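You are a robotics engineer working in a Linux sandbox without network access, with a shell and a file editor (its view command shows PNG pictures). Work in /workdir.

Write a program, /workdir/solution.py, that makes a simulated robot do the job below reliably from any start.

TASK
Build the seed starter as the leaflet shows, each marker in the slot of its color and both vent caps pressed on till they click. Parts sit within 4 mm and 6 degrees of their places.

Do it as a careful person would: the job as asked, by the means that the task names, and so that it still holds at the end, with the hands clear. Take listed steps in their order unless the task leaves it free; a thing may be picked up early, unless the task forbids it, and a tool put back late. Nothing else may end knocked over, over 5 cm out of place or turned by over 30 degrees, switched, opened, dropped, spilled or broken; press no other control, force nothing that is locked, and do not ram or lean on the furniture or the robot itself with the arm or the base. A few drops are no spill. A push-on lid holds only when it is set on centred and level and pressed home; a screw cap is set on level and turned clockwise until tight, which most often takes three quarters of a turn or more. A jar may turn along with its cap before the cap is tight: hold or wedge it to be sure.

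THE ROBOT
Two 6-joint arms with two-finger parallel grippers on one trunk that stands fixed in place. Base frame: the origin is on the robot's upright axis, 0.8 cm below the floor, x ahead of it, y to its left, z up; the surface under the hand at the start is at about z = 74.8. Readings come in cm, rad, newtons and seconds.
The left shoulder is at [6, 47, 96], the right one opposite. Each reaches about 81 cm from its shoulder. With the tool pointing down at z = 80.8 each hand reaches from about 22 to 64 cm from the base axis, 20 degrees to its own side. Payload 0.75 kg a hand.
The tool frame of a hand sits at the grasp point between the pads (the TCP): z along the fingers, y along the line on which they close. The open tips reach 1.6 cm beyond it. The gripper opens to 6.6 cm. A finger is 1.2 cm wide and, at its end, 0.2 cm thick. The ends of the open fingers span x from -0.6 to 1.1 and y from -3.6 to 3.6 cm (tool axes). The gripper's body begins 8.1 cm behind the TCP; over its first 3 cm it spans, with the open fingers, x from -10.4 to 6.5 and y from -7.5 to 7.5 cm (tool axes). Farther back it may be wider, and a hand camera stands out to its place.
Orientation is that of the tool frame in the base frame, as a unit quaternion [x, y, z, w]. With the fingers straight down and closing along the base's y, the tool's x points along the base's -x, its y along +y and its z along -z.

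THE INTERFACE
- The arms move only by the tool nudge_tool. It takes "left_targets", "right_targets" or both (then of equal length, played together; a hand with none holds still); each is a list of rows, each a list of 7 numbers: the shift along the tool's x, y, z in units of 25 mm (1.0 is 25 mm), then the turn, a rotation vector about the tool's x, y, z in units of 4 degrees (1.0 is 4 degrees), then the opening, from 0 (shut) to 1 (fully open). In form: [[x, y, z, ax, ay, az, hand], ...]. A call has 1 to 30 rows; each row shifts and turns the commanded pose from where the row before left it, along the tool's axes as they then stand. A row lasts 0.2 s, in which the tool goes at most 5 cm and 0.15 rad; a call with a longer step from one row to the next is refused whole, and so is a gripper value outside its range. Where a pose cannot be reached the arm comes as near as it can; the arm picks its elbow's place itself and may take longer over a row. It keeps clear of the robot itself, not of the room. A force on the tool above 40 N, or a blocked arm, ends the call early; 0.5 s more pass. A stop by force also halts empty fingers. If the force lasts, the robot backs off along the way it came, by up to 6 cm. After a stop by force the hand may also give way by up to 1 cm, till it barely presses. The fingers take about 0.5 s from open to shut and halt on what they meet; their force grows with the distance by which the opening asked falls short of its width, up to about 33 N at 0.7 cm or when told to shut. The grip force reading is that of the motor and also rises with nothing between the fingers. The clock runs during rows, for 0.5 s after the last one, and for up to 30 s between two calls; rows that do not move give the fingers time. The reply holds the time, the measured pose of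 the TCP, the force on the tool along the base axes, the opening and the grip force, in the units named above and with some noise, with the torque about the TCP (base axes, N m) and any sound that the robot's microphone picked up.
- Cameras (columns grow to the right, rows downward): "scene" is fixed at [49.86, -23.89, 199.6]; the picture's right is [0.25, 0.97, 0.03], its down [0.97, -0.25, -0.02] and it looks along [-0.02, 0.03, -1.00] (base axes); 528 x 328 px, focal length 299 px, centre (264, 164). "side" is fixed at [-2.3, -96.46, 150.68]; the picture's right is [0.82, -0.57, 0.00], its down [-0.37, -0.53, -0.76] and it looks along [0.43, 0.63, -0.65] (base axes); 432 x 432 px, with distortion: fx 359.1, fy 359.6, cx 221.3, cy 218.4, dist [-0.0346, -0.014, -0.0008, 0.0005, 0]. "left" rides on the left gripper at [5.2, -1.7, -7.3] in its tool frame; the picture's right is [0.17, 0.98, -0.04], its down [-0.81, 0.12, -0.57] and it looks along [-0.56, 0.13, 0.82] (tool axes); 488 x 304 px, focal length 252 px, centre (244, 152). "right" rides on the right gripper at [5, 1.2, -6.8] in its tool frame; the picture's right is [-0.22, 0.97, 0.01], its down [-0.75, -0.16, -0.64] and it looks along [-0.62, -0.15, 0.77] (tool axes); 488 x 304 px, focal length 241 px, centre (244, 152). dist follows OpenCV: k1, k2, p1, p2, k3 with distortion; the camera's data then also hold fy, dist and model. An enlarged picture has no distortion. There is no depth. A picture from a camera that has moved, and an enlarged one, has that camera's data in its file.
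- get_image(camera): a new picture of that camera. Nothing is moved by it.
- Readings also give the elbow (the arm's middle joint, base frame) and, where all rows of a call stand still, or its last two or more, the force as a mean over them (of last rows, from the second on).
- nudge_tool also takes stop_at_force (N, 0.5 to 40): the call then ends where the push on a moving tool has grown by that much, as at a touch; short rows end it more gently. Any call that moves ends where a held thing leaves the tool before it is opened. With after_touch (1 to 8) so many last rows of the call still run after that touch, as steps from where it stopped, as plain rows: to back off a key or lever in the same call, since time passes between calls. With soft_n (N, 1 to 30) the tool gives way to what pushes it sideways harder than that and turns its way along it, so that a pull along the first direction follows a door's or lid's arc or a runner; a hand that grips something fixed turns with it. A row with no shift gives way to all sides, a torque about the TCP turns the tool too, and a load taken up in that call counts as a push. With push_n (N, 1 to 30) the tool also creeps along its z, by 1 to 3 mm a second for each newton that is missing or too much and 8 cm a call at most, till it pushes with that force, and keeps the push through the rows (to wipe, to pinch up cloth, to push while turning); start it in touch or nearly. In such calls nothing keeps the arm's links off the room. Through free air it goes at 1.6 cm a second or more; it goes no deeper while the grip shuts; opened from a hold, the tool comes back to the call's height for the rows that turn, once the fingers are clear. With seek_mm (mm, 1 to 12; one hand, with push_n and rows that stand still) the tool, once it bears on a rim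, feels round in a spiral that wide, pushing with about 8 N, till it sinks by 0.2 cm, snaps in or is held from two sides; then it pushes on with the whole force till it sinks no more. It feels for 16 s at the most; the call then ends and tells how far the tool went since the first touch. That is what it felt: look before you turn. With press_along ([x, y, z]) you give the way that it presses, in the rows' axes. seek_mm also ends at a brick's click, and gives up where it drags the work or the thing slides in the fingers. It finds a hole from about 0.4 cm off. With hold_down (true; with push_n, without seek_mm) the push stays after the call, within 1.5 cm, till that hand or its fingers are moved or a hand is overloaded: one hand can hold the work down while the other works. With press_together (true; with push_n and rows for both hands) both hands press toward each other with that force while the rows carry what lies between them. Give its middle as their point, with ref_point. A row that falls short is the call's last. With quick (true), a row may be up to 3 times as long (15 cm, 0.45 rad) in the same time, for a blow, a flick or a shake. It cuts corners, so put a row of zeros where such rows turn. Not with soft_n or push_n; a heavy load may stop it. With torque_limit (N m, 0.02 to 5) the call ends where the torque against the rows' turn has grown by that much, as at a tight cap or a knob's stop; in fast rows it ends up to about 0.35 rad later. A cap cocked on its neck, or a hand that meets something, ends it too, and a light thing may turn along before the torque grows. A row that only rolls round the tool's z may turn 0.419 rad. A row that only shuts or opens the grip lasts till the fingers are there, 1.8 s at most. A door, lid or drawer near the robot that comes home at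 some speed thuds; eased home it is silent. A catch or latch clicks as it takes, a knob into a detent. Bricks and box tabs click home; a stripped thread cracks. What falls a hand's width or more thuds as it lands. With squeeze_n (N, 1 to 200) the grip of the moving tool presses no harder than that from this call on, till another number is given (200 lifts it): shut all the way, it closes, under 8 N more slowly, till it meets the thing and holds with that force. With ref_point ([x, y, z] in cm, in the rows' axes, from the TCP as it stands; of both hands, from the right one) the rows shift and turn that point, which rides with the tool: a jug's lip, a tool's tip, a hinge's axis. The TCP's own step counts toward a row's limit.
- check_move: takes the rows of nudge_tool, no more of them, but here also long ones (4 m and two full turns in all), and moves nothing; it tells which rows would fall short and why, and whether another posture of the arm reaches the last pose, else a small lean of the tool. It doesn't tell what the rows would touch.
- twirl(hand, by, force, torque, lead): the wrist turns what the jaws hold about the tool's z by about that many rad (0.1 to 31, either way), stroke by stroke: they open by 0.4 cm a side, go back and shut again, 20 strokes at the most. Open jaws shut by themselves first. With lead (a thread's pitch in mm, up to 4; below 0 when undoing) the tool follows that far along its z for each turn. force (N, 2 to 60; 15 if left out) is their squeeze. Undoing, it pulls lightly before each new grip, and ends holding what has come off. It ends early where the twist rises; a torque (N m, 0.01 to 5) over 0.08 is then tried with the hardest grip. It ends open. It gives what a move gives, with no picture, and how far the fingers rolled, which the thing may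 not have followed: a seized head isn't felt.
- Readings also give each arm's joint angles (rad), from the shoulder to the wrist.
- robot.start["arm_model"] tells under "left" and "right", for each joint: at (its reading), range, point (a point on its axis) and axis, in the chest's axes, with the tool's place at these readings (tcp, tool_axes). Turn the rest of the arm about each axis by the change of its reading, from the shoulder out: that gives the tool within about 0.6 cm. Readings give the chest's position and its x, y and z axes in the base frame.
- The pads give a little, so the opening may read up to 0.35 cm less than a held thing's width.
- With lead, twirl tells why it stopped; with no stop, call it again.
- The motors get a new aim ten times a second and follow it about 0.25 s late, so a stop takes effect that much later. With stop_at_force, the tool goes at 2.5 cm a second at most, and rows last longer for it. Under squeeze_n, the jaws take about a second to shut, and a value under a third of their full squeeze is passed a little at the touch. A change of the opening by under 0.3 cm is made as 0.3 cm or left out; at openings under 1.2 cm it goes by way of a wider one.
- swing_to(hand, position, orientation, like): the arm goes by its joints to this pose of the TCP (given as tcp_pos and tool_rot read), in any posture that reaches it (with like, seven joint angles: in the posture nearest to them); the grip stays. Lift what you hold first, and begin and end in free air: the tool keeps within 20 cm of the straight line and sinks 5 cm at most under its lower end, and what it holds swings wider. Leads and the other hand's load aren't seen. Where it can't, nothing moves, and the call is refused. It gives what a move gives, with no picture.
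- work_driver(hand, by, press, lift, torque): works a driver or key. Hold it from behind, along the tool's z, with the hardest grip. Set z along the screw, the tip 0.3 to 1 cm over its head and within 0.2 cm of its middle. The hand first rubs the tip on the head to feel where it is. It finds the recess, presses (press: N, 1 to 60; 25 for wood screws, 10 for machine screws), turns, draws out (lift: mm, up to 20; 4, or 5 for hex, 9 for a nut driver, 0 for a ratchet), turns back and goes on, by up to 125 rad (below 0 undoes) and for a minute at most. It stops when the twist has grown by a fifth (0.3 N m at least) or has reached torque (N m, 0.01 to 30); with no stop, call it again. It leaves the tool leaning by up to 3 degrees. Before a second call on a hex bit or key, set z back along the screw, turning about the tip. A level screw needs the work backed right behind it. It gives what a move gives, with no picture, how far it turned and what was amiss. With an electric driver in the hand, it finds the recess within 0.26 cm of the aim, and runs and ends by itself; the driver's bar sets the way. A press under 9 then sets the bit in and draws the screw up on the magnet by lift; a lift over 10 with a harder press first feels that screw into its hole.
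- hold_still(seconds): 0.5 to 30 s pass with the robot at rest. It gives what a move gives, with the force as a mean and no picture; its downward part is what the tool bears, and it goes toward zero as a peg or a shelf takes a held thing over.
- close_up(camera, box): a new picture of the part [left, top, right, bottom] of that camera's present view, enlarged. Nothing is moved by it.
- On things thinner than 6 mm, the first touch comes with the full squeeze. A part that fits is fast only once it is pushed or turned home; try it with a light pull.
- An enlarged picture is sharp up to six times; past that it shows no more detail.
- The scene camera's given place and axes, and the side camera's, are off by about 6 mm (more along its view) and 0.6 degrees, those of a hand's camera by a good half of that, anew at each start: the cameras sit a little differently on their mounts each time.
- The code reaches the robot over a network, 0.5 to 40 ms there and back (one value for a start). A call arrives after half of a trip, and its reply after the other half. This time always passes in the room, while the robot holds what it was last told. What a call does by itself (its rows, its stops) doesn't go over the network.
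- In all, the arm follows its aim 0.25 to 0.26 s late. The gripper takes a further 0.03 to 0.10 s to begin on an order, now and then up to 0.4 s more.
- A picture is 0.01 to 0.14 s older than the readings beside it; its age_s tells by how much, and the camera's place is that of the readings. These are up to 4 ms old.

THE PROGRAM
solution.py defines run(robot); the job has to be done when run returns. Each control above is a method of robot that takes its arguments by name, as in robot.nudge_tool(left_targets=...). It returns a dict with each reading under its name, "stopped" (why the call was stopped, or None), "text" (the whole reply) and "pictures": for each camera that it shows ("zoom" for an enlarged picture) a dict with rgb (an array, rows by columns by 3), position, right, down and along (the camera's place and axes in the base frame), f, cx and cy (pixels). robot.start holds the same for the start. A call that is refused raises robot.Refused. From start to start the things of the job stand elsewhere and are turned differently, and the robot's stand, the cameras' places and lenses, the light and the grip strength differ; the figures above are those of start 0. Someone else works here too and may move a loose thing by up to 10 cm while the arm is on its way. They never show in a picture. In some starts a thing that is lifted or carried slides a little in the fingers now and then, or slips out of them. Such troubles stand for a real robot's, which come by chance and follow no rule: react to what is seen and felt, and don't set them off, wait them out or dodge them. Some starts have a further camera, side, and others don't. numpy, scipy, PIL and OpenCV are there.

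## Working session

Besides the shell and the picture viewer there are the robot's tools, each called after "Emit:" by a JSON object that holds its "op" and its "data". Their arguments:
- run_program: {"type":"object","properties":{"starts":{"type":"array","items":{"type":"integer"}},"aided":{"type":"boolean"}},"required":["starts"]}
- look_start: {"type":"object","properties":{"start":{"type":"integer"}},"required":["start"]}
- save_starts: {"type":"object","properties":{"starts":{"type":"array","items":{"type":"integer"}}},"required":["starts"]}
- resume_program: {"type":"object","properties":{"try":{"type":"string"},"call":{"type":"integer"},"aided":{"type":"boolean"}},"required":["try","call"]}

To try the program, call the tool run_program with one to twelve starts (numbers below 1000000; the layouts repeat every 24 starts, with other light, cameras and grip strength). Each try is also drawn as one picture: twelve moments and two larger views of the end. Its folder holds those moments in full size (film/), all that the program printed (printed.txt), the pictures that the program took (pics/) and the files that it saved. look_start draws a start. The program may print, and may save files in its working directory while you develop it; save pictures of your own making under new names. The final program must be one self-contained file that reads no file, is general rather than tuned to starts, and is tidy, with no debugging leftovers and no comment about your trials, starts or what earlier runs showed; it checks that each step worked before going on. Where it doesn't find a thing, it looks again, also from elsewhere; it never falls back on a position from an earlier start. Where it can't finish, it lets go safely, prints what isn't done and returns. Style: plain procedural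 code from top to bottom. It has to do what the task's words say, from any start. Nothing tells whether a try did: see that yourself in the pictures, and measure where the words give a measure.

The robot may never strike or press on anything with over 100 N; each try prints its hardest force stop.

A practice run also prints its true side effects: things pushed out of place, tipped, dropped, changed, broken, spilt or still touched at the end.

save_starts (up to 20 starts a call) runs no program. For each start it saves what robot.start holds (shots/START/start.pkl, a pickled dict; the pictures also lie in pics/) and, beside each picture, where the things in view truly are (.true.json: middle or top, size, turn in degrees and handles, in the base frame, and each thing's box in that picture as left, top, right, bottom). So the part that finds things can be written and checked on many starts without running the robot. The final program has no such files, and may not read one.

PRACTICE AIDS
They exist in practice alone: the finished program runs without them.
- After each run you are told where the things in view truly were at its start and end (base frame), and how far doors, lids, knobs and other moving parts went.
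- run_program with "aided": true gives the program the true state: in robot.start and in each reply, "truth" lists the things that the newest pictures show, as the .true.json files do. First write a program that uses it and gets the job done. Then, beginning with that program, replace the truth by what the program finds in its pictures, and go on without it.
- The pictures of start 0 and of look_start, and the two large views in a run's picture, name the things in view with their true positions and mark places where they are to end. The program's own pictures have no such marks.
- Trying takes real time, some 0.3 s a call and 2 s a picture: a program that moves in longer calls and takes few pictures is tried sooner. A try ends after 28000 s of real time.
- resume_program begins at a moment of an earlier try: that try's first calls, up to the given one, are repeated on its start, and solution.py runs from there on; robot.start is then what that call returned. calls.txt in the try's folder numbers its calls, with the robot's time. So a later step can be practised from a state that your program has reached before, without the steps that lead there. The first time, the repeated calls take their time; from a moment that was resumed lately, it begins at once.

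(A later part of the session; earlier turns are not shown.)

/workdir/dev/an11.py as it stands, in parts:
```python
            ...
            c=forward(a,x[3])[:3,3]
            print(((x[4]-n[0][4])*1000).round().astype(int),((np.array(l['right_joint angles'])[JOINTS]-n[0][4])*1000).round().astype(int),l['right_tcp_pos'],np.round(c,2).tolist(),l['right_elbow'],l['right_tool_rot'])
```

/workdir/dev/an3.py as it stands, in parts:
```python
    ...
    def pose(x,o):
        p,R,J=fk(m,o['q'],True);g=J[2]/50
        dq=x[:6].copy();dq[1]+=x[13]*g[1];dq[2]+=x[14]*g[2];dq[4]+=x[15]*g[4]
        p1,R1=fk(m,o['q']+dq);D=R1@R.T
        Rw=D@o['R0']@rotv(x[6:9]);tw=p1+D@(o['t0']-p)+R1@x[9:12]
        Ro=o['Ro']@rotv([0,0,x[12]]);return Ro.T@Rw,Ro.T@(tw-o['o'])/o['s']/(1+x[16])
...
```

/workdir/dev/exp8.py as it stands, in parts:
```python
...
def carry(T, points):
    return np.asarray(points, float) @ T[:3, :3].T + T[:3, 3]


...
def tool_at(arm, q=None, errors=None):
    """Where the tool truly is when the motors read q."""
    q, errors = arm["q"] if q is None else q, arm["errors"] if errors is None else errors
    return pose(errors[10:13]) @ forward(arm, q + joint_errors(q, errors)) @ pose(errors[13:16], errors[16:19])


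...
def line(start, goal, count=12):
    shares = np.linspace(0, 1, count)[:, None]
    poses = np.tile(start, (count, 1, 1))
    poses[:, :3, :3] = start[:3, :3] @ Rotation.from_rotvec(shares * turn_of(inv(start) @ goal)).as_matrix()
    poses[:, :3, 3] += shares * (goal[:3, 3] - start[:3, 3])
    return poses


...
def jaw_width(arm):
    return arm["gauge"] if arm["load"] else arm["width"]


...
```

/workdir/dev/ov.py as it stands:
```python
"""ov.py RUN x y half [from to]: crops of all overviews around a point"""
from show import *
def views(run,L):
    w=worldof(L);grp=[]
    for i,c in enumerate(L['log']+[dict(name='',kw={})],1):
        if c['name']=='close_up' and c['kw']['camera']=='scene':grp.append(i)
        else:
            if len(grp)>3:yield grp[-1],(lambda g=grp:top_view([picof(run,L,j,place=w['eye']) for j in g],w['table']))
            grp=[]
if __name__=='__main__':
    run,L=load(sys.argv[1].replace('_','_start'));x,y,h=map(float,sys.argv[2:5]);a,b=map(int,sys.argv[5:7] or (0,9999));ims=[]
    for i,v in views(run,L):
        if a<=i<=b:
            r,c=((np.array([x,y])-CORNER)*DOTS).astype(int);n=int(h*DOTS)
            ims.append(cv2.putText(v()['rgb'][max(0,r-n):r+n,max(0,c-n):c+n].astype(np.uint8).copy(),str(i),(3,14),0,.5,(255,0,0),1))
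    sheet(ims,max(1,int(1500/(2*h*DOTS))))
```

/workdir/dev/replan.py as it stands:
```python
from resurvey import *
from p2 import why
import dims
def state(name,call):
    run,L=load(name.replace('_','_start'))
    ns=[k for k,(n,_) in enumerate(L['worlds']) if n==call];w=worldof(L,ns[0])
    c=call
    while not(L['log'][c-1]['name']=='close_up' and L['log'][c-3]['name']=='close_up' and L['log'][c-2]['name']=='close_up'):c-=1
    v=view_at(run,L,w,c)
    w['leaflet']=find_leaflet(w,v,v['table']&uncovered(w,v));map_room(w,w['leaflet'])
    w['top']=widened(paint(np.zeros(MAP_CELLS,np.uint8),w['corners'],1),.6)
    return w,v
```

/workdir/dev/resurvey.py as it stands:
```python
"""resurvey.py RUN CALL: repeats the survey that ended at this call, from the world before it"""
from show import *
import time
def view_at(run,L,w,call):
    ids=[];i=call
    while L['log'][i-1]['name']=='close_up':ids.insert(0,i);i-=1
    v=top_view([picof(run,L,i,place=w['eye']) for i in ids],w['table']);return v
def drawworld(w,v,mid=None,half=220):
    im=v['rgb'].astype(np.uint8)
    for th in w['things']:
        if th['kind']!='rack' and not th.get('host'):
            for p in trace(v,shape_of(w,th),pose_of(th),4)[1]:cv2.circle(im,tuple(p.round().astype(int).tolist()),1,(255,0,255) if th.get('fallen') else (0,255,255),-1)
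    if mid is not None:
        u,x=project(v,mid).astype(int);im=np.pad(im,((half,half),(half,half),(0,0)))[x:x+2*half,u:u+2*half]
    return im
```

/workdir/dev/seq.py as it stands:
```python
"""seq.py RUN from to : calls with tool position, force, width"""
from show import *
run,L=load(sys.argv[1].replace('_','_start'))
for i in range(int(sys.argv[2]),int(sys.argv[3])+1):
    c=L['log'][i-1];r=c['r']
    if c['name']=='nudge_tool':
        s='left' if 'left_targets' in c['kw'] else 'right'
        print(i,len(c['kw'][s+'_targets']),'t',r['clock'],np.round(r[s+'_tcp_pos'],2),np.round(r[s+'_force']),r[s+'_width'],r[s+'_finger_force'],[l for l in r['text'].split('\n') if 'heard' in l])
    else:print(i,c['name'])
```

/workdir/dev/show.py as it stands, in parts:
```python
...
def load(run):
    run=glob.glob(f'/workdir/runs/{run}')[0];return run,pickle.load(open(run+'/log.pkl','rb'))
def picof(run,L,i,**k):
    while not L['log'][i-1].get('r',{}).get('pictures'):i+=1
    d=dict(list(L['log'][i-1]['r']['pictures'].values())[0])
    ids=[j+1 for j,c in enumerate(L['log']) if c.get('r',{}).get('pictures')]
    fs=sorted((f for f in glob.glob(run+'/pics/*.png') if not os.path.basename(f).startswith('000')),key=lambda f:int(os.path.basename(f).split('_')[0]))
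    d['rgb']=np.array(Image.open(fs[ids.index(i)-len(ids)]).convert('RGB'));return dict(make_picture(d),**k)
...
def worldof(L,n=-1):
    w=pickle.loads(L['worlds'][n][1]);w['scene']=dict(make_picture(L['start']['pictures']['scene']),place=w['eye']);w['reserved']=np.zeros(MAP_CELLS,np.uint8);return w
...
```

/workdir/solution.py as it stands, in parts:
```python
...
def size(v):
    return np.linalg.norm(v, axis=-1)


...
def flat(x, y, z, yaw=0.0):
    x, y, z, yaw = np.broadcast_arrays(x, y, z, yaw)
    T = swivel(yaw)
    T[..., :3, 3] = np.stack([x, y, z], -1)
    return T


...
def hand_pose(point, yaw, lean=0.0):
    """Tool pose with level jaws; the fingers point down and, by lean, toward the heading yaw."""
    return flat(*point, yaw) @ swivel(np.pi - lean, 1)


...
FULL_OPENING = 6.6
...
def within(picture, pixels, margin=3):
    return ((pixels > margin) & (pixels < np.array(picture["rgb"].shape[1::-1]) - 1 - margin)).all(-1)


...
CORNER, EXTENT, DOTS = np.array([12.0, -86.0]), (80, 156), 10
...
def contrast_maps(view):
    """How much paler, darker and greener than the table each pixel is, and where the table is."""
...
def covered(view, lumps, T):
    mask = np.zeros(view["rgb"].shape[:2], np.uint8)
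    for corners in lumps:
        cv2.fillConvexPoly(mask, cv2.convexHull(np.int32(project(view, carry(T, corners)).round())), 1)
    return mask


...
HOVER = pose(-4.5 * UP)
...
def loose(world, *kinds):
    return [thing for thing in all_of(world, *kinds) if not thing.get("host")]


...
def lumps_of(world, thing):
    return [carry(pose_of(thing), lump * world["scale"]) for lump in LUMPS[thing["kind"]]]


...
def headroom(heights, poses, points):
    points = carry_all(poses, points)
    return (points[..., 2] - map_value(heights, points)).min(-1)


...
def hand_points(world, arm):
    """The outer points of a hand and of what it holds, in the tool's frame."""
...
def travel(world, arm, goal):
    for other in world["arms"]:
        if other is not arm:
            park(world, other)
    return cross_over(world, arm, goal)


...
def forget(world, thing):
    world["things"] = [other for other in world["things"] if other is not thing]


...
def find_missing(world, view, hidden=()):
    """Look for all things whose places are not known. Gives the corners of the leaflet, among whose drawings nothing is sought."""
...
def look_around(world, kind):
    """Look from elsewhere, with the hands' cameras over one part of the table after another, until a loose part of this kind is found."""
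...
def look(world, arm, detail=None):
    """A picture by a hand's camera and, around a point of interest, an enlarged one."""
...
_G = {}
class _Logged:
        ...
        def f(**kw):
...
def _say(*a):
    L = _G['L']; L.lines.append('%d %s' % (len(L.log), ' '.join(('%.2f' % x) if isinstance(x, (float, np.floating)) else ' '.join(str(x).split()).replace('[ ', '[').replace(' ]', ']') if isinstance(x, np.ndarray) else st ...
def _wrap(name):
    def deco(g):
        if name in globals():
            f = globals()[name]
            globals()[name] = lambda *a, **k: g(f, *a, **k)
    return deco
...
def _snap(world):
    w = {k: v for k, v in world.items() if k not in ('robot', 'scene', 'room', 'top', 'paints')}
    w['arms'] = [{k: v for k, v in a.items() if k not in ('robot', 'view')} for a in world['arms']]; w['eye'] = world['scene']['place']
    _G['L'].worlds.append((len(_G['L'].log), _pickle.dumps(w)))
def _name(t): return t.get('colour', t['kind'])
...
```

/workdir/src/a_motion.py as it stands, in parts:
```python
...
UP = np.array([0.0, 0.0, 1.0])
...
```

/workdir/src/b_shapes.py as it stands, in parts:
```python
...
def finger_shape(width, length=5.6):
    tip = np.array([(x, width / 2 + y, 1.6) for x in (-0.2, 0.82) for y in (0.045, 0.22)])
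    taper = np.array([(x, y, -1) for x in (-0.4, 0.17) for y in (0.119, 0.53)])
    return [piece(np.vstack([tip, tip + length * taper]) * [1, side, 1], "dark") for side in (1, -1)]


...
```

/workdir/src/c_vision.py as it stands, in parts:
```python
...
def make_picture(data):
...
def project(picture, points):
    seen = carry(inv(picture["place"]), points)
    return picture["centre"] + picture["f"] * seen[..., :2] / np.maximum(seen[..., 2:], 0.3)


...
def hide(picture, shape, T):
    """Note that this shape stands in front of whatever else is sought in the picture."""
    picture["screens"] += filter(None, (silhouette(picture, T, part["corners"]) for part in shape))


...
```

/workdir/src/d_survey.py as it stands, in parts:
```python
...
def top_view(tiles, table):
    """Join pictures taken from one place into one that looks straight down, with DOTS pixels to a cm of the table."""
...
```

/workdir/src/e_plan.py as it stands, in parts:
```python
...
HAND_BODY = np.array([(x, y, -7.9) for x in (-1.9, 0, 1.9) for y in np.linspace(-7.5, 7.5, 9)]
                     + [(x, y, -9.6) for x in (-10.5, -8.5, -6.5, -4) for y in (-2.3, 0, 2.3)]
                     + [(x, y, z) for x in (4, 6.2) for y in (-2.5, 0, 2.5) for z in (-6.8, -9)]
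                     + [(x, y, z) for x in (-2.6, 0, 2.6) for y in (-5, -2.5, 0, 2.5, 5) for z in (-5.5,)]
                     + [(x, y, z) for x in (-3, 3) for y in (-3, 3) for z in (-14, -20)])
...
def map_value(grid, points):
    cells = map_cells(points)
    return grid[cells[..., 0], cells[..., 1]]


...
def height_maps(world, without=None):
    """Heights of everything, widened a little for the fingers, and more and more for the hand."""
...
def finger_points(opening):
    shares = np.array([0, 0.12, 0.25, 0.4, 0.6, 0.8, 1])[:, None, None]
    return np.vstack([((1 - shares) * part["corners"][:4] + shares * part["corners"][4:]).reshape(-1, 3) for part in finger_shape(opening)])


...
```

Emit:
{"op": "run_program", "data": {"starts": [79,85], "aided": true}}

```text
start 79: the program ran to its end; ended at 645 s after 362 calls; force stops 0; side effects: ss leg1 on the floor; picture: runs/045_start79/film.png
truly, at the start (base frame, cm): water reservoir middle [52.9, 4.1, 74.8], turned -90.0 degrees; deck leg middle [39.4, -19.2, 76.0], turned 117.0 degrees; deck leg middle [36.0, 5.1, 76.0], turned -166.0 degrees; deck leg middle [55.8, -36.5, 76.0], turned 68.0 degrees; deck leg middle [55.9, -22.7, 76.0], turned -45.0 degrees; pot deck middle [63.4, 39.0, 74.6], turned 94.0 degrees; sown pot middle [38.4, 12.5, 76.5], turned 94.0 degrees; tomato marker middle [44.3, -27.3, 77.0], turned -98.0 degrees; sown pot middle [42.0, 44.2, 76.5], turned -40.0 degrees; squash marker middle [45.9, -14.7, 77.0], turned -98.0 degrees; sown pot middle [32.5, 46.8, 76.5], turned 127.0 degrees; basil marker middle [42.8, -35.7, 77.0], turned -98.0 degrees; sown pot middle [45.2, 22.0, 76.5], turned -147.0 degrees; carrot marker middle [45.4, -18.9, 77.0], turned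 -98.0 degrees; sown pot middle [68.9, 11.7, 76.5], turned 131.0 degrees; radish marker middle [43.4, -31.5, 77.0], turned -98.0 degrees
truly, at the end (base frame, cm): water reservoir middle [40.4, 1.9, 74.8], turned -90.0 degrees; deck leg middle [44.0, 12.8, 76.4], turned 173.0 degrees; deck leg middle [32.3, 6.7, 0.0], turned -77.0 degrees; deck leg middle [55.8, -36.5, 76.0], turned 68.0 degrees; deck leg middle [36.7, 12.8, 76.4], turned 29.0 degrees; pot deck middle [63.4, 39.0, 74.6], turned 94.0 degrees; sown pot middle [39.7, 30.4, 76.5], turned 94.0 degrees; tomato marker middle [44.3, -27.3, 77.0], turned -98.0 degrees; sown pot middle [42.0, 44.2, 76.5], turned -40.0 degrees; squash marker middle [45.9, -14.7, 77.0], turned -98.0 degrees; sown pot middle [32.5, 46.8, 76.5], turned 127.0 degrees; basil marker middle [42.8, -35.7, 77.0], turned -98.0 degrees; sown pot middle [45.2, 22.0, 76.5], turned -147.0 degrees; carrot marker middle [45.4, -18.9, 77.0], turned -98.0 degrees; sown pot middle [68.9, 11.7, 76.5], turned 131.0 degrees; radish marker middle [43.4, -31.5, 77.0], turned -98.0 degrees
Not built in: 2 x leg, 1 x deck, 6 x pot, 6 x marker, 1 x dome, 2 x cap

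start 85: the program ran to its end; ended at 572 s after 338 calls; force stops 0; side effects: none; picture: runs/045_start85/film.png
truly, at the start (base frame, cm): water reservoir middle [41.1, -14.9, 74.7], turned -106.0 degrees; deck leg middle [23.4, -32.4, 75.7], turned 53.0 degrees; deck leg middle [23.6, -35.8, 75.7], turned -65.0 degrees; deck leg middle [54.9, -16.7, 75.7], turned -100.0 degrees; deck leg middle [56.6, -19.5, 75.7], turned -71.0 degrees; pot deck middle [64.0, 17.3, 74.5], turned 108.0 degrees; sown pot middle [43.3, 10.4, 76.2], turned -73.0 degrees; tomato marker middle [28.1, -40.6, 76.6], turned -97.0 degrees; sown pot middle [40.2, 30.2, 76.2], turned 10.0 degrees; squash marker middle [29.5, -28.8, 76.6], turned -97.0 degrees; sown pot middle [35.8, 17.2, 76.2], turned 19.0 degrees; basil marker middle [26.9, -48.4, 76.6], turned -97.0 degrees; sown pot middle [61.6, -12.8, 76.2], turned -80.0 degrees; carrot marker middle [29.1, -32.8, 76.6], turned -97.0 degrees; sown pot middle [32.3, 5.9, 76.2], turned -119.0 degrees; radish marker middle [27.3, -44.5, 76.6], turned -97.0 degrees
truly, at the end (base frame, cm): water reservoir middle [34.8, -11.2, 74.7], turned -101.0 degrees; deck leg middle [29.6, -20.5, 76.1], turned -2.0 degrees; deck leg middle [33.4, -0.6, 76.1], turned -108.0 degrees; deck leg middle [57.5, -17.3, 73.9], turned -109.0 degrees; deck leg middle [40.1, -1.9, 76.1], turned 35.0 degrees; pot deck middle [64.0, 17.3, 74.5], turned 108.0 degrees; sown pot middle [43.3, 10.4, 76.2], turned -73.0 degrees; tomato marker middle [28.1, -40.6, 76.6], turned -97.0 degrees; sown pot middle [40.2, 30.2, 76.2], turned 10.0 degrees; squash marker middle [29.5, -28.8, 76.6], turned -97.0 degrees; sown pot middle [35.8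, 17.2, 76.2], turned 19.0 degrees; basil marker middle [26.9, -48.4, 76.6], turned -97.0 degrees; sown pot middle [61.6, -12.8, 76.2], turned -80.0 degrees; carrot marker middle [29.1, -32.8, 76.6], turned -97.0 degrees; sown pot middle [32.3, 5.9, 76.2], turned -119.0 degrees; radish marker middle [27.3, -44.5, 76.6], turned -97.0 degrees
Not built in: 1 x leg, 1 x deck, 6 x pot, 6 x marker, 1 x dome, 2 x cap
```

```bash
cd /workdir && ./s 045; for s in 79 85; do awk '$1>=150' runs/045_start$s/trace.txt | grep -v 'recheck\|find_\|fit#.*\(host\|hand\|confirm\)\|pecks\|HIDE' | cut -c1-150 | tail -42; echo; done
```

```text
79: | | | potL> capR> capR> resR>[PICK!@122] | potL> resL>(thud, thud) | resR> | | legR[PICK!@203] | legR[PICK!@215] | legR.f legR.f.f.f legR[PICK!@298] | legL[PICK!@311] | legR[PICK!@324] | legR[PICK!@336] | legR[PICK!@348] | legR[PICK!@360] 712s Not built in: 2 x leg, 1 x deck, 6 x pot, 6 x marker, 1 x dome, 2 x cap
85: | | | capR> resR>[PICK!@97] | | legR[PICK!@125] | legR> legR[PICK!@160] |21 legR> legR.f legR.f legR.ff | resR> | | | | | 699s Not built in: 1 x leg, 1 x deck, 6 x pot, 6 x marker, 1 x dome, 2 x cap
249    confirm 1.00 [-0.06 -0.02 0.05] 0.05
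249  place ok
249 PICK leg right [56. -23.] lean 0.50 w 1.42 to 3
251     fit#78 spot 0.54 22 [-0.13 -0.11 0.03] [-0. -0. -0.]
253     fit#79 spot 0.82 40 [0.01 0. -0.04] [-0. -0.1 0.]
255  picked width 1.27
257     fit#80 load 0.91 42 [0.04 0.01 -0.05] [-0.2 -0.5 0.]
260     fit#82 load 0.99 122 [-0.04 0. 0.03] [-0.1 0.6 0.1]
266   TEXT the right : [-0.03, -0.19, -0.03]
267    felt [0.48 0.1 1.69 0. -0.06 -0.01] [0. -0. 2.]
272     fit#86 load 0.99 124 [-0.09 0.02 0.01] [0.3 1.1 0.1]
280   TEXT the right : [0.01, -0.23, -0.01]
281    felt [0.29 -0.36 1.64 -0.02 -0.05 -0.01] [-1. -0. 0.]
286     fit#90 load 0.99 119 [-0.02 0. 0.02] [-0. -0. 0.1]
292   TEXT the right : [-0.22, -0.62, -1.64] | stop 3 (right hand): it sank; the commanded pose is now the measured one
292    felt [-0.27 0.06 0.03 0.01 -0.06 0.01] [-0. 0. 8.]
296    confirm 1.00 [-0.26 0.02 0.19] 0.04
296  place ok
296 PICK leg right [42. -62.] lean 0.13 w 1.42 to 0
298     fit#97 spot 0.17 5 [-0.06 -0.14 0.01] [-0. 0. 0.]
298  PICK FAILED width 3.18
308 SURVEY 22 leg(26,65)
308 PICK leg left [26. 65.] lean 0.38 w 1.42 to 1
311     fit#98 spot 0.14 4 [0.14 0.07 0.] [-0. 0. 0.]
311  PICK FAILED width 3.27
322 SURVEY 22 leg(45,-61)
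322 PICK leg right [45. -61.] lean 0.13 w 1.42 to 1
324     fit#99 spot 0.14 4 [0.16 -0.47 -0.] [0. -0. -0.]
324  PICK FAILED width 3.18
334 SURVEY 22 leg(40,-68)
334 PICK leg right [40. -68.] lean 0.13 w 1.42 to 1
336     fit#100 spot 0.31 9 [-0.08 0.33 0.] [0. -0. -0.]
336  PICK FAILED width 3.18
346 SURVEY 22 leg(42,-62)
346 PICK leg right [42. -62.] lean 0.13 w 1.42 to 1
348     fit#101 spot 0.18 5 [-0.64 -0.23 -0.] [-0. -0. 0.]
348  PICK FAILED width 3.18
358 SURVEY 22 leg(45,-61)
358 PICK leg right [45. -61.] lean 0.25 w 1.42 to 0
360     fit#102 spot 0.44 15 [-1.65 -0.23 0.] [0. -0.1 0.]
360  PICK FAILED width 3.18
362 END real 712 cpu 168

198  picked width 1.18
200     fit#60 load 1.00 29 [0. 0. -0.01] [0.1 -0.1 0.]
203     fit#62 load 0.61 46 [-0.01 0.01 -0.02] [0.2 0.1 0.]
210   TEXT the right : [0.19, -0.42, -1.46] | stop 3 (right hand): it sank; the commanded pose is now the measured one
210    felt [0.4 0.01 -0.3 0.03 0.03 0.01] [-4. -3. 10.]
214    confirm 0.62 [0.37 -0.31 -0.5] 0.05
214  place ok
214 PICK leg right [24. -36.] lean 0.13 w 1.32 to 3
216     fit#69 spot 0.96 24 [-0.45 -0.31 0.01] [-0.1 0.1 0.]
218     fit#70 spot 1.00 33 [-0.14 -0.09 0.01] [-0.1 0.2 0.]
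220  picked width 1.15
222     fit#71 load 1.00 30 [-0. 0.02 -0.01] [0.5 -0.3 -0.]
225     fit#73 load 0.95 70 [0. -0.02 0.] [0. 0. -0.]
232   TEXT the right : [-0.12, -0.08, -1.4] | stop 3 (right hand): it sank; the commanded pose is now the measured one
232    felt [-0.02 -0.05 -0.03 0.02 0.01 -0.01] [-3. -4. 8.]
236    confirm 1.00 [0.09 -0.09 0.14] 0.01
236  place ok
236 PICK leg right [50. -20.] lean 0.25 w 1.32 to 2
238     fit#80 spot 0.79 23 [0.04 -0.05 0.02] [0.1 0.1 -0.]
240     fit#81 spot 0.95 35 [-0.01 -0. -0.05] [0.1 -0. 0.]
242  picked width 1.18
244     fit#82 load 0.97 33 [-0.01 0.02 -0.04] [0. -0.3 -0.]
247     fit#84 load 0.98 84 [0.01 0. -0.02] [-0.2 -0.4 -0.]
253   TEXT the right : [-0.11, -0.03, -0.76] | stop 3 (right hand): it sank; the commanded pose is now the measured one
253    felt [-0.03 0.07 0.49 0.01 -0.02 -0.01] [-2. -2. 9.]
254   TEXT the right : [0.05, -0.03, -0.56] | stop 3 (right hand): it sank; the commanded pose is now the measured one
254    felt [0.17 0.03 -0.09 0.01 -0.04 -0.01] [-3. -3. 9.]
258    confirm 1.00 [-0.09 -0.02 0.06] 0.02
258  place ok
270 SURVEY 22 cap(56,-17)
270 PICK reservoir right [38. -12.] lean 0.13 w 0.57 to None
272     fit#91 spot 0.94 176 [-0.24 0.22 0.03] [0.2 -0.1 -0.2]
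274     fit#92 spot 0.90 80 [-0.03 0.05 -0.] [-0. 0. -0.2]
276  picked width 0.34
277    slid [-0.11 0.04 0.14 -0. 0. -0.01] [3. 6. -7.]
293 SURVEY 22
293  slide ok
304 SURVEY 22
315 SURVEY 22
326 SURVEY 22
337 SURVEY 22
338 END real 699 cpu 224
```

```bash
cd /workdir && for s in 79 85; do awk '$1>=60 && $1<=240' runs/045_start$s/trace.txt | grep 'AROUND\|PICK\|thud\|SURVEY\|REFUS\|reach' | cut -c1-150 | head -36; grep HIDE runs/045_start$s/trace.txt | head -4; echo; done
```

```text
65 SURVEY 22
74 SURVEY 22
74 PICK pot left [39. 12.] lean 0.13 w 4.96 to None
89 PICK cap right [35. -3.] lean 0.13 w 3.14 to None
105 PICK cap right [40. -8.] lean 0.13 w 3.14 to None
120 PICK reservoir right [53. 4.] lean 0.13 w 0.61 to None
122  PICK FAILED width 2.40
132 SURVEY 22 reservoir(55,1) leg(39,-19) leg(36,5) leg(56,-23) leg(56,-37)
132 PICK pot left [37. 22.] lean 0.13 w 4.96 to None
147 PICK reservoir left [55. 1.] lean 0.00 w 0.61 to None
155   TEXT heard: thud, thud
168 SURVEY 22 leg(39,-19) leg(56,-23) leg(56,-37) leg(40,-68)
168 PICK reservoir right [42. 5.] lean 0.00 w 0.61 to None
189 SURVEY 22 leg(39,-19) leg(56,-23) leg(56,-37) leg(40,-68)
198 SURVEY 22 leg(39,-19) leg(56,-23) leg(56,-37) leg(40,-68)
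200 AROUND leg leg [ 31.3 -17.   73.4] 0.40 leg [75.1 23.4 74.1] 0.35 leg [28.2 -0.2 73.4] 0.34
200 PICK leg right [28. -0.] lean 0.13 w 1.42 to 0
203  PICK FAILED width 3.27
213 SURVEY 22 leg(39,-19) leg(56,-23) leg(56,-37) leg(40,-68)
213 PICK leg right [40. -68.] lean 0.62 w 1.42 to 2
215  PICK FAILED width 3.27
225 SURVEY 22 leg(42,-62)
225 PICK leg right [39. -19.] lean 0.62 w 1.42 to 2
74 HIDE leg [55.65 -36.79 73.37]
74 HIDE leg [39.3 -19.39 73.37]
74 HIDE leg [36.05 4.96 73.37]
74 HIDE leg [55.82 -22.95 73.37]

70 SURVEY 22
81 SURVEY 22
81 PICK cap right [29. -8.] lean 0.25 w 2.92 to None
95 PICK reservoir right [42. -15.] lean 0.13 w 0.57 to None
97  PICK FAILED width 2.38
109 SURVEY 22 reservoir(38,-12) leg(24,-32) leg(24,-36) leg(57,-20 lying) leg(37,-85 lying) cap(56,-17)
120 SURVEY 22 leg(24,-32) leg(24,-36) leg(57,-20 lying) leg(37,-85 lying)
122 AROUND leg leg [ 50.9 -72.3  73.2] 0.31
122 PICK leg right [51. -72.] lean 0.50 w 1.32 to 2
125  PICK FAILED width 3.16
137 SURVEY 22 leg(24,-32) leg(24,-36) leg(57,-20 lying) leg(37,-85 lying)
137 PICK leg right [57. -20.] lean 1.38 w 1.32 to None
152 PICK leg right [61. -18.] lean 0.88 w 1.32 to 1
160  PICK FAILED width 1.20
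173 SURVEY 21
173 PICK leg right [62. -18.] lean 1.00 w 1.32 to None
192 PICK leg right [24. -32.] lean 0.13 w 1.32 to 1
214 PICK leg right [24. -36.] lean 0.13 w 1.32 to 3
236 PICK leg right [50. -20.] lean 0.25 w 1.32 to 2
81 HIDE leg [57.09 -19.36 73.24]
81 HIDE leg [55.43 -16.58 73.24]
81 HIDE leg [24.18 -35.8 73.24]
81 HIDE leg [23.91 -32.39 73.24]
```

```bash
cd /workdir && python3 dev/ov.py 045_85 48 -14 18 75 180; awk '$1>=95 && $1<=192' runs/045_start85/trace.txt | grep -v 'HIDE\|recheck\|find_' | cut -c1-120
```

```text
95  set_down ok
95 PICK reservoir right [42. -15.] lean 0.13 w 0.57 to None
97     fit#42 spot 0.13 26 [-1.39 -0.19 0.29] [-0.1 -0. -0.5]
97  PICK FAILED width 2.38
109 SURVEY 22 reservoir(38,-12) leg(24,-32) leg(24,-36) leg(57,-20 lying) leg(37,-85 lying) cap(56,-17)
120 SURVEY 22 leg(24,-32) leg(24,-36) leg(57,-20 lying) leg(37,-85 lying)
122 AROUND leg leg [ 50.9 -72.3  73.2] 0.31
122 PICK leg right [51. -72.] lean 0.50 w 1.32 to 2
125     fit#43 spot 0.00 0 [0. 0. 0.] [0. -0. -0.]
125  PICK FAILED width 3.16
137 SURVEY 22 leg(24,-32) leg(24,-36) leg(57,-20 lying) leg(37,-85 lying)
137 PICK leg right [57. -20.] lean 1.38 w 1.32 to None
139     fit#44 spot 1.00 45 [0.05 -0.01 -0.11] [0.1 0. -0.]
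141     fit#45 spot 1.00 49 [0.08 -0.04 -0.04] [0.1 0.1 -0.]
143  picked width 1.18
145     fit#46 load 1.00 46 [-0.02 0.07 -0.02] [0.8 0.6 -0.]
147     fit#48 load 0.98 45 [-0.06 0.01 0.01] [0.1 0.8 -0.]
149    set -0.11 [-8. -5. 3.]
152  set_down ok
152 PICK leg right [61. -18.] lean 0.88 w 1.32 to 1
154     fit#50 spot 0.97 34 [0.03 0.09 0.17] [0. -0. -0.]
156     fit#51 spot 1.00 39 [0.05 -0.03 -0.04] [-0.2 0. -0.]
160  PICK FAILED width 1.20
173 SURVEY 21
173 PICK leg right [62. -18.] lean 1.00 w 1.32 to None
176     fit#52 spot 0.98 42 [0.06 -0.24 0.26] [0.4 -0. -0.]
178     fit#53 spot 0.98 49 [0.06 -0.01 0.02] [-0.1 0. -0.]
182  picked width 1.18
184     fit#54 load 0.98 49 [0.05 0.11 -0.08] [1.4 -1.1 -0.]
187     fit#56 load 0.90 45 [0.08 0.01 -0.01] [0.1 -1. 0.]
189    set -0.29 [-4. -3. 4.]
192  set_down ok
192 PICK leg right [24. -32.] lean 0.13 w 1.32 to 1
```

View /workdir/pics/a.png

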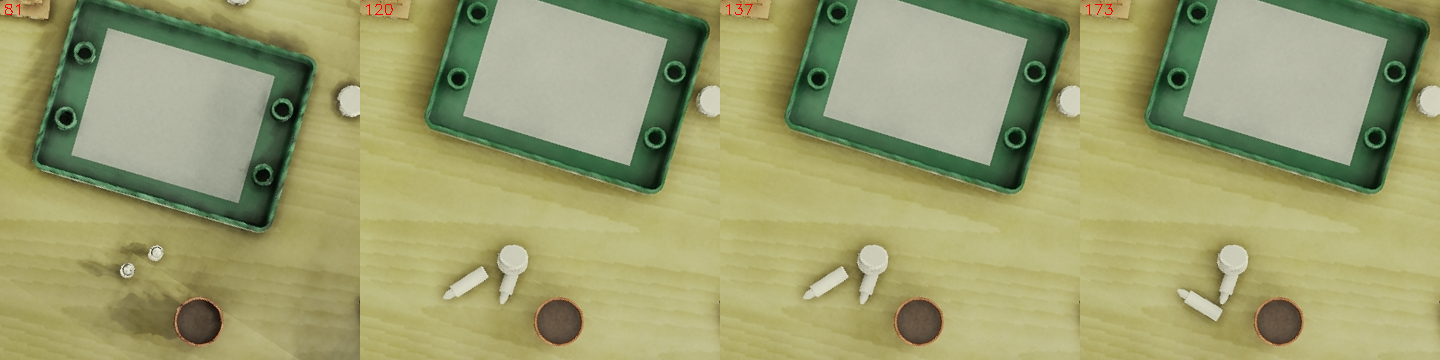

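```bash
cd /workdir && awk '$1>=676 && $1<=690' runs/044_start74/trace.txt | grep -v 'HIDE\|recheck\|find_' | cut -c1-120; python3 dev/seq.py 044_74 680 687 | cut -c1-200;  python3 dev/seq.py 045_85 153 160 | cut -c1-200; cat > /tmp/w.py <<'E'
import sys;sys.path.insert(0,'/workdir/dev')
from show import *
ims=[]
for r,c in (('045_start79',200),('045_start85',122)):
    run,L=load(r);w=worldof(L,[k for k,(n,_) in enumerate(L['worlds']) if n==c][0])
    a=[a for a in w['arms'] if not a['parked']][0]
    p=picof(run,L,c,place=tool_at(a)@a['mount']);hide(p,finger_shape(jaw_width(a),7.5),tool_at(a))
    v=top_view([p],w['table']);ims+=[p['rgb'].astype(np.uint8),cv2.resize(v['rgb'].astype(np.uint8),(593,304))]
cv2.imwrite('/workdir/pics/a.png',np.vstack([np.hstack(ims[:2]),np.hstack(ims[2:])])[...,::-1])
E
python3 /tmp/w.py
```

```text
676    set 0.10 [-4. -2. 2.]
679  set_down ok
679 PICK pot right [60. -14.] lean 0.62 w 4.55 to 1
681     fit#279 spot 0.97 78 [0.87 0.03 -0.25] [0.5 -2.9 -0.4]
683     fit#280 spot 0.95 73 [-0.04 -0.06 -0.01] [0. 0.3 0.]
687  PICK FAILED width 1.20
680 19 t 1293.2 [ 60.57 -22.99  82.54] [-4. -1. 17.] 6.38 0.0 []
681 get_image
682 6 t 1295.0 [ 62.68 -20.47  82.89] [-7. -3. 28.] 6.38 0.1 []
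683 get_image
684 4 t 1298.3 [ 62.69 -20.43  82.9 ] [-2. -1. 28.] 0.0 17.6 []
685 2 t 1299.2 [ 62.68 -20.38  82.96] [-13.  -3.  13.] 0.0 17.7 []
686 4 t 1301.6 [ 62.6  -20.39  82.95] [-3. -2.  2.] 1.2 0.0 []
687 6 t 1303.3 [ 61.33 -23.77  83.5 ] [12.  2. -4.] 1.2 0.0 []
153 13 t 262.7 [ 57.82 -23.63  79.73] [-6.  1. 17.] 3.08 0.2 []
154 get_image
155 6 t 264.5 [ 58.64 -20.54  79.31] [-8.  3. 30.] 3.08 0.1 []
156 get_image
157 4 t 266.1 [ 58.79 -20.59  79.34] [-5.  4. 28.] 0.0 23.7 []
158 2 t 267.0 [ 58.88 -20.65  79.38] [ 3.  3. 12.] 0.0 24.6 []
159 4 t 268.6 [ 58.77 -20.64  79.29] [-0.  2. 10.] 1.2 0.0 []
160 7 t 270.5 [ 56.65 -23.95  80.98] [ 8.  3. -5.] 1.2 0.1 []
```

View /workdir/pics/a.png

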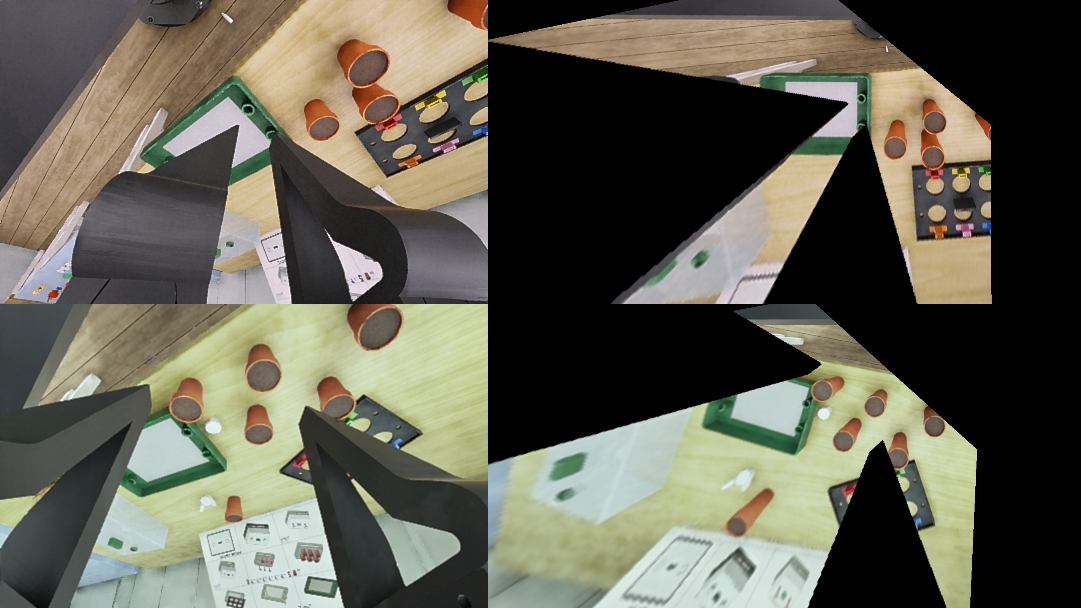

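```bash
cd /workdir && cat > /tmp/w.py <<'E'
import sys;sys.path.insert(0,'/workdir/dev')
from replan import *
ims=[]
for r,c,k in (('044_74',679,682),('045_85',152,155)):
    run,L=load(r.replace('_','_start'));w,v=state(r,c);a=w['arms'][1];q=L['log'][k-1]['q'];T=tool_at(a,q)
    print(r,'table',round(w['table'],1),'q',q.round(2));print(T[:3].round(2))
    im=drawworld(w,v)
    for p in project(v,carry(T,np.vstack([HAND_BODY,finger_points(6)]))):cv2.circle(im,tuple(p.round().astype(int).tolist()),2,(255,0,0),-1)
    pts=carry(T,HAND_BODY);h=pts[:,2]-map_value(height_maps(w)[2],pts);print(h.min(),HAND_BODY[h.argmin()])
    wr=carry(T,-a['links'][2]*UP);el=np.array(L['log'][k-1]['r']['right_elbow']);print('wrist',wr.round(1),'elbow',el,a['links'])
    cv2.line(im,*[tuple(project(v,p).round().astype(int).tolist()) for p in (wr,el)],(0,0,255),2)
    ims.append(im[200:700,250:850])
cv2.imwrite('/workdir/pics/a.png',np.hstack(ims)[...,::-1])
E
python3 /tmp/w.py
```

```text
044_74 table 74.6 q [0.21 1.15 0.84 0.96 1.01 1.34]
[[ -0.01   0.99   0.12  62.31]
 [  0.68  -0.09   0.73 -20.24]
 [  0.74   0.09  -0.67  82.23]]
-0.6428254723683722 [-10.5  -2.3  -9.6]
wrist [ 59.8 -34.9  95.6] elbow [ 33.3  -41.11 108.4 ] [30.581 30.001 19.975]
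045_85 table 73.2 q [0.3  0.98 1.3  1.11 0.56 1.44]
[[  0.35   0.87   0.36  58.71]
 [  0.65  -0.5    0.57 -21.03]
 [  0.67   0.04  -0.74  78.91]]
5.594061647981377 [-10.5  -2.3  -9.6]
wrist [ 51.5 -32.4  93.7] elbow [ 30.21 -39.41 113.22] [30.588 30.007 19.975]
```

View /workdir/pics/a.png

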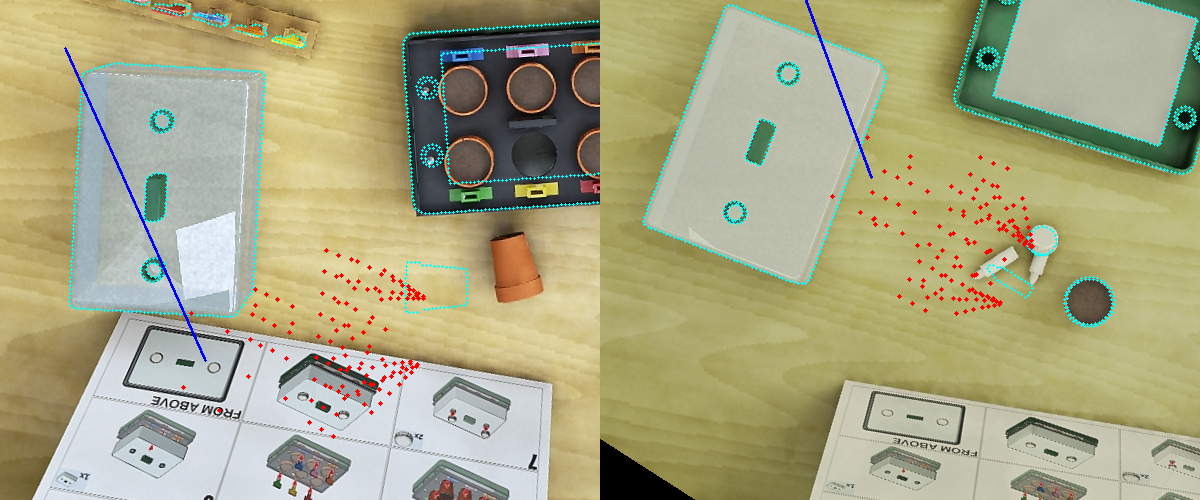

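```bash
cd /workdir && cat > /tmp/w.py <<'E'
import sys;sys.path.insert(0,'/workdir/dev')
from show import *
ims=[]
for s in (0,2,4,6,8,10,12,14):
    st=pickle.load(open(f'/workdir/shots/{s}/start.pkl','rb'))
    if 'side' not in st['pictures']:continue
    for cam in ('side','scene'):
        p=make_picture(st['pictures'][cam]);T=pose(st['right_tcp_pos'],Rotation.from_quat(st['right_tool_rot']).as_rotvec())
        c=project(p,carry(T,np.array([0,0,-10.])));im=cv2.getRectSubPix(p['rgb'].astype(np.uint8),(140,140),c.tolist());im=cv2.resize(im,None,fx=3.5,fy=3.5,interpolation=cv2.INTER_CUBIC)
        for u in project(p,carry(T,HAND_BODY)):cv2.circle(im,tuple(((u-c+70)*3.5).round().astype(int).tolist()),1,(255,0,0),-1)
        ims.append(im)
cv2.imwrite('/workdir/pics/a.png',np.hstack(ims[:3])[...,::-1])
E
python3 /tmp/w.py; ls runs/045_start85/film | head -20; grep -n "^15[0-9]" runs/045_start85/calls.txt | cut -c1-100 | head; python3 - <<'E'
import pickle
L=pickle.load(open('/workdir/runs/045_start85/log.pkl','rb'))['log']
for i in (153,155):print(L[i-1]['r']['text'][:900],L[i-1]['aim'].round(2),L[i-1]['q'].round(2))
E
```

```text
00_0s.png
01_18s.png
02_52s.png
03_73s.png
04_104s.png
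05_137s.png
06_202s.png
07_263s.png
08_342s.png
09_402s.png
10_511s.png
11_572s.png
150:150 237.1 s nudge_tool
151:151 239.1 s nudge_tool
152:152 240.8 s nudge_tool
153:153 262.7 s nudge_tool
154:154 262.8 s get_image
155:155 264.5 s nudge_tool
156:156 264.5 s get_image
157:157 266.1 s nudge_tool
158:158 267.0 s nudge_tool
159:159 268.6 s nudge_tool
clock: 262.7
left_tcp_pos: [6.14, 22.13, 102.05]
left_tool_rot: [0.722, 0.692, 0.004, 0.006]
left_force: [0.0, -5.2, 0.8]
left_ft_torque: [-0.02, 0.01, 0.08]
left_width: 6.61
left_finger_force: 0.0
left_joint angles: [1.576, -0.356, 0.0, 2.066, -0.014, 1.429, -0.038]
left_elbow: [6.0, 51.9, 126.18]
right_tcp_pos: [57.82, -23.63, 79.73]
right_tool_rot: [0.801, 0.479, 0.31, -0.182]
right_force: [-6.4, 1.2, 16.7]
right_ft_torque: [-2.17, 1.02, -0.57]
right_width: 3.08
right_finger_force: 0.2
right_joint angles: [0.25, 0.728, 0.0, 1.569, 1.101, 0.583, 1.438]
right_elbow: [29.68, -40.9, 114.4]
right joints allow a turn about the tool's z of: [1.571, -4.363]
chest position: [-0.03, 0.03, 96.01]
chest axes: [[1.0, 0.0, 0.0003], [0.0, 1.0, -0.0002], [-0.0003, 0.0002, 1.0]] [0.25 0.93 1.37 1.1  0.58 1.43] [0.25 0.92 1.37 1.1  0.58 1.44]
clock: 264.5
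left_tcp_pos: [6.14, 22.13, 102.05]
left_tool_rot: [0.722, 0.692, 0.004, 0.006]
left_force: [0.0, -3.8, 1.1]
left_ft_torque: [-0.05, -0.02, 0.05]
left_width: 6.61
left_finger_force: 0.1
left_joint angles: [1.576, -0.356, 0.0, 2.066, -0.014, 1.429, -0.038]
left_elbow: [6.0, 51.9, 126.18]
right_tcp_pos: [58.64, -20.54, 79.31]
right_tool_rot: [0.787, 0.493, 0.323, -0.181]
right_force: [-8.1, 3.1, 29.5]
right_ft_torque: [-4.27, 1.72, -0.7]
right_width: 3.08
right_finger_force: 0.1
right_joint angles: [0.304, 0.778, 0.0, 1.492, 1.114, 0.56, 1.438]
right_elbow: [30.21, -39.41, 113.22]
right joints allow a turn about the tool's z of: [1.571, -4.363]
chest position: [-0.05, 0.05, 96.01]
chest axes: [[1.0, 0.0, 0.0005], [0.0, 1.0, -0.0005], [-0.0005, 0.0005, 1.0]] [0.28 1.01 1.3  1.11 0.56 1.45] [0.3  0.98 1.3  1.11 0.56 1.44]
```

View /workdir/pics/a.png

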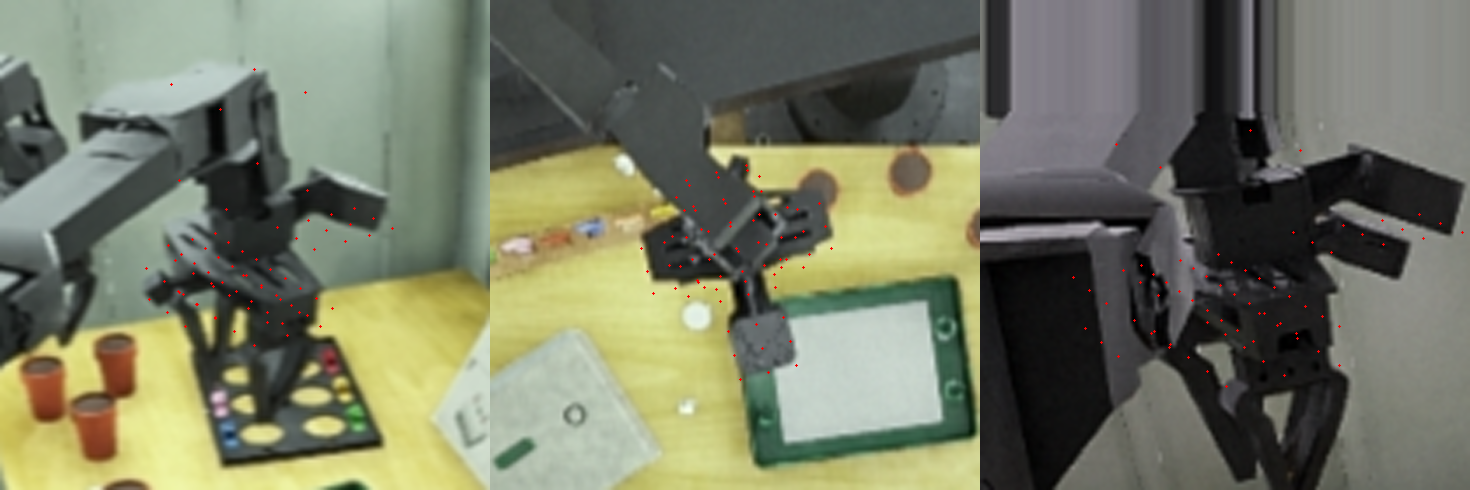

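```bash
cd /workdir && ./ed <<'E'
ed('e', '''                     + [(x, y, -9.6) for x in (-10.5, -8.5, -6.5, -4) for y in (-2.3, 0, 2.3)]
''', '''                     + [(x, y, z) for x, z in ((-11, -13), (-10.5, -9.6), (-8.5, -9.6), (-6.5, -9.6), (-4, -9.6)) for y in (-2.3, 0, 2.3)]
''', '''        fingers = finger_points(min(opening, FULL_OPENING))
        clear = (headroom(maps[0], poses[able], fingers) > 0.05) & (headroom(maps[2], poses[able], HAND_BODY) > 0.5)
''', '''        fingers, body = finger_points(min(opening, FULL_OPENING)), np.vstack([HAND_BODY, carry(HOVER, HAND_BODY)])
        clear = (headroom(maps[0], poses[able], fingers) > 0.05) & (headroom(maps[2], poses[able], body) > 0.5)
''')
ed('d', 'shown = within(tile, pixels, 0)\n', 'shown = within(tile, pixels, 0) & (size(ground - eye) < 1.45 * (eye[2] - table))\n',
'def top_view(tiles, table):\n    """Join pictures taken from one place into one that looks straight down, with DOTS pixels to a cm of the table."""',
'def top_view(tiles, table, least_score=0.3):\n    """Join pictures taken from one place into one that looks straight down, with DOTS pixels to a cm of the table."""',
'''    contrast_maps(view)
    return view
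''', '''    contrast_maps(view)
    view["least score"] = least_score
    return view
''', 'if found["score"] > 0.3 and', 'if found["score"] > view["least score"] and')
ed('g', ('def look_around', 'def look_down'), '''def look_around(world, kind):
    """Look from elsewhere, with the hands' cameras over one part of the table after another, until a loose part of this kind shows clearly."""
    for arm, heading, reach in itertools.product(world["arms"], (0.9, 0.2), (34, 47, 60)):
        doubtful = loose(world, kind)
        if any(thing.get("score", 1) > 0.5 for thing in doubtful):
            return
        T = flat(*arm["shoulder"][:2], world["table"] + 26, -heading * np.sign(arm["shoulder"][1])) @ hand_pose((reach, 0, 0), 0)
        arm["opening"] = FULL_OPENING
        if headroom(height_maps(world)[2], T, hand_points(world, arm)) > 3 and travel(world, arm, T):
            view = top_view(look(world, arm), world["table"], least_score=0.5)
            view["hue"] += world["wood"] - view["wood"]
            for thing in doubtful:
                forget(world, thing)
            find_missing(world, view, doubtful)


''', '''    return [thing for thing in gone if not thing.get("fallen") and cv2.mean(shown, covered(view, lumps_of(world, thing), np.eye(4)))[0] < 0.75]
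''', '''    return [dict(thing, score=0.7) for thing in gone
            if not thing.get("fallen") and cv2.mean(shown, covered(view, lumps_of(world, thing), np.eye(4)))[0] < 0.75]
''', 'finds = [dict(thing, score=0.7) for thing in hidden if', 'finds = [thing for thing in hidden if')
ed('z', ('_HIDE = set()', '_DROPS = {}'), '''@_wrap('look_around')
def _(f, world, kind):
    n = len(_G['L'].log); f(world, kind)
    if len(_G['L'].log) > n: _snap(world); _say('AROUND', kind, *['%s %s %.2f' % (_name(t), t['pose'][:3, 3].round(1), t.get('score', 0)) for t in loose(world, kind)])
''')
E
./mk; cat >> solution.py <<'E'
def build(world):
    for kind in ('leg','pot','cap','deck','dome','reservoir'):
        keep=list(world['things'])
        for t in loose(world,kind):_say('HIDE',kind,t['pose'][:3,3],t.get('score',0));forget(world,t)
        look_around(world,kind);world['things']=keep
E
```

```text
(no output)
```

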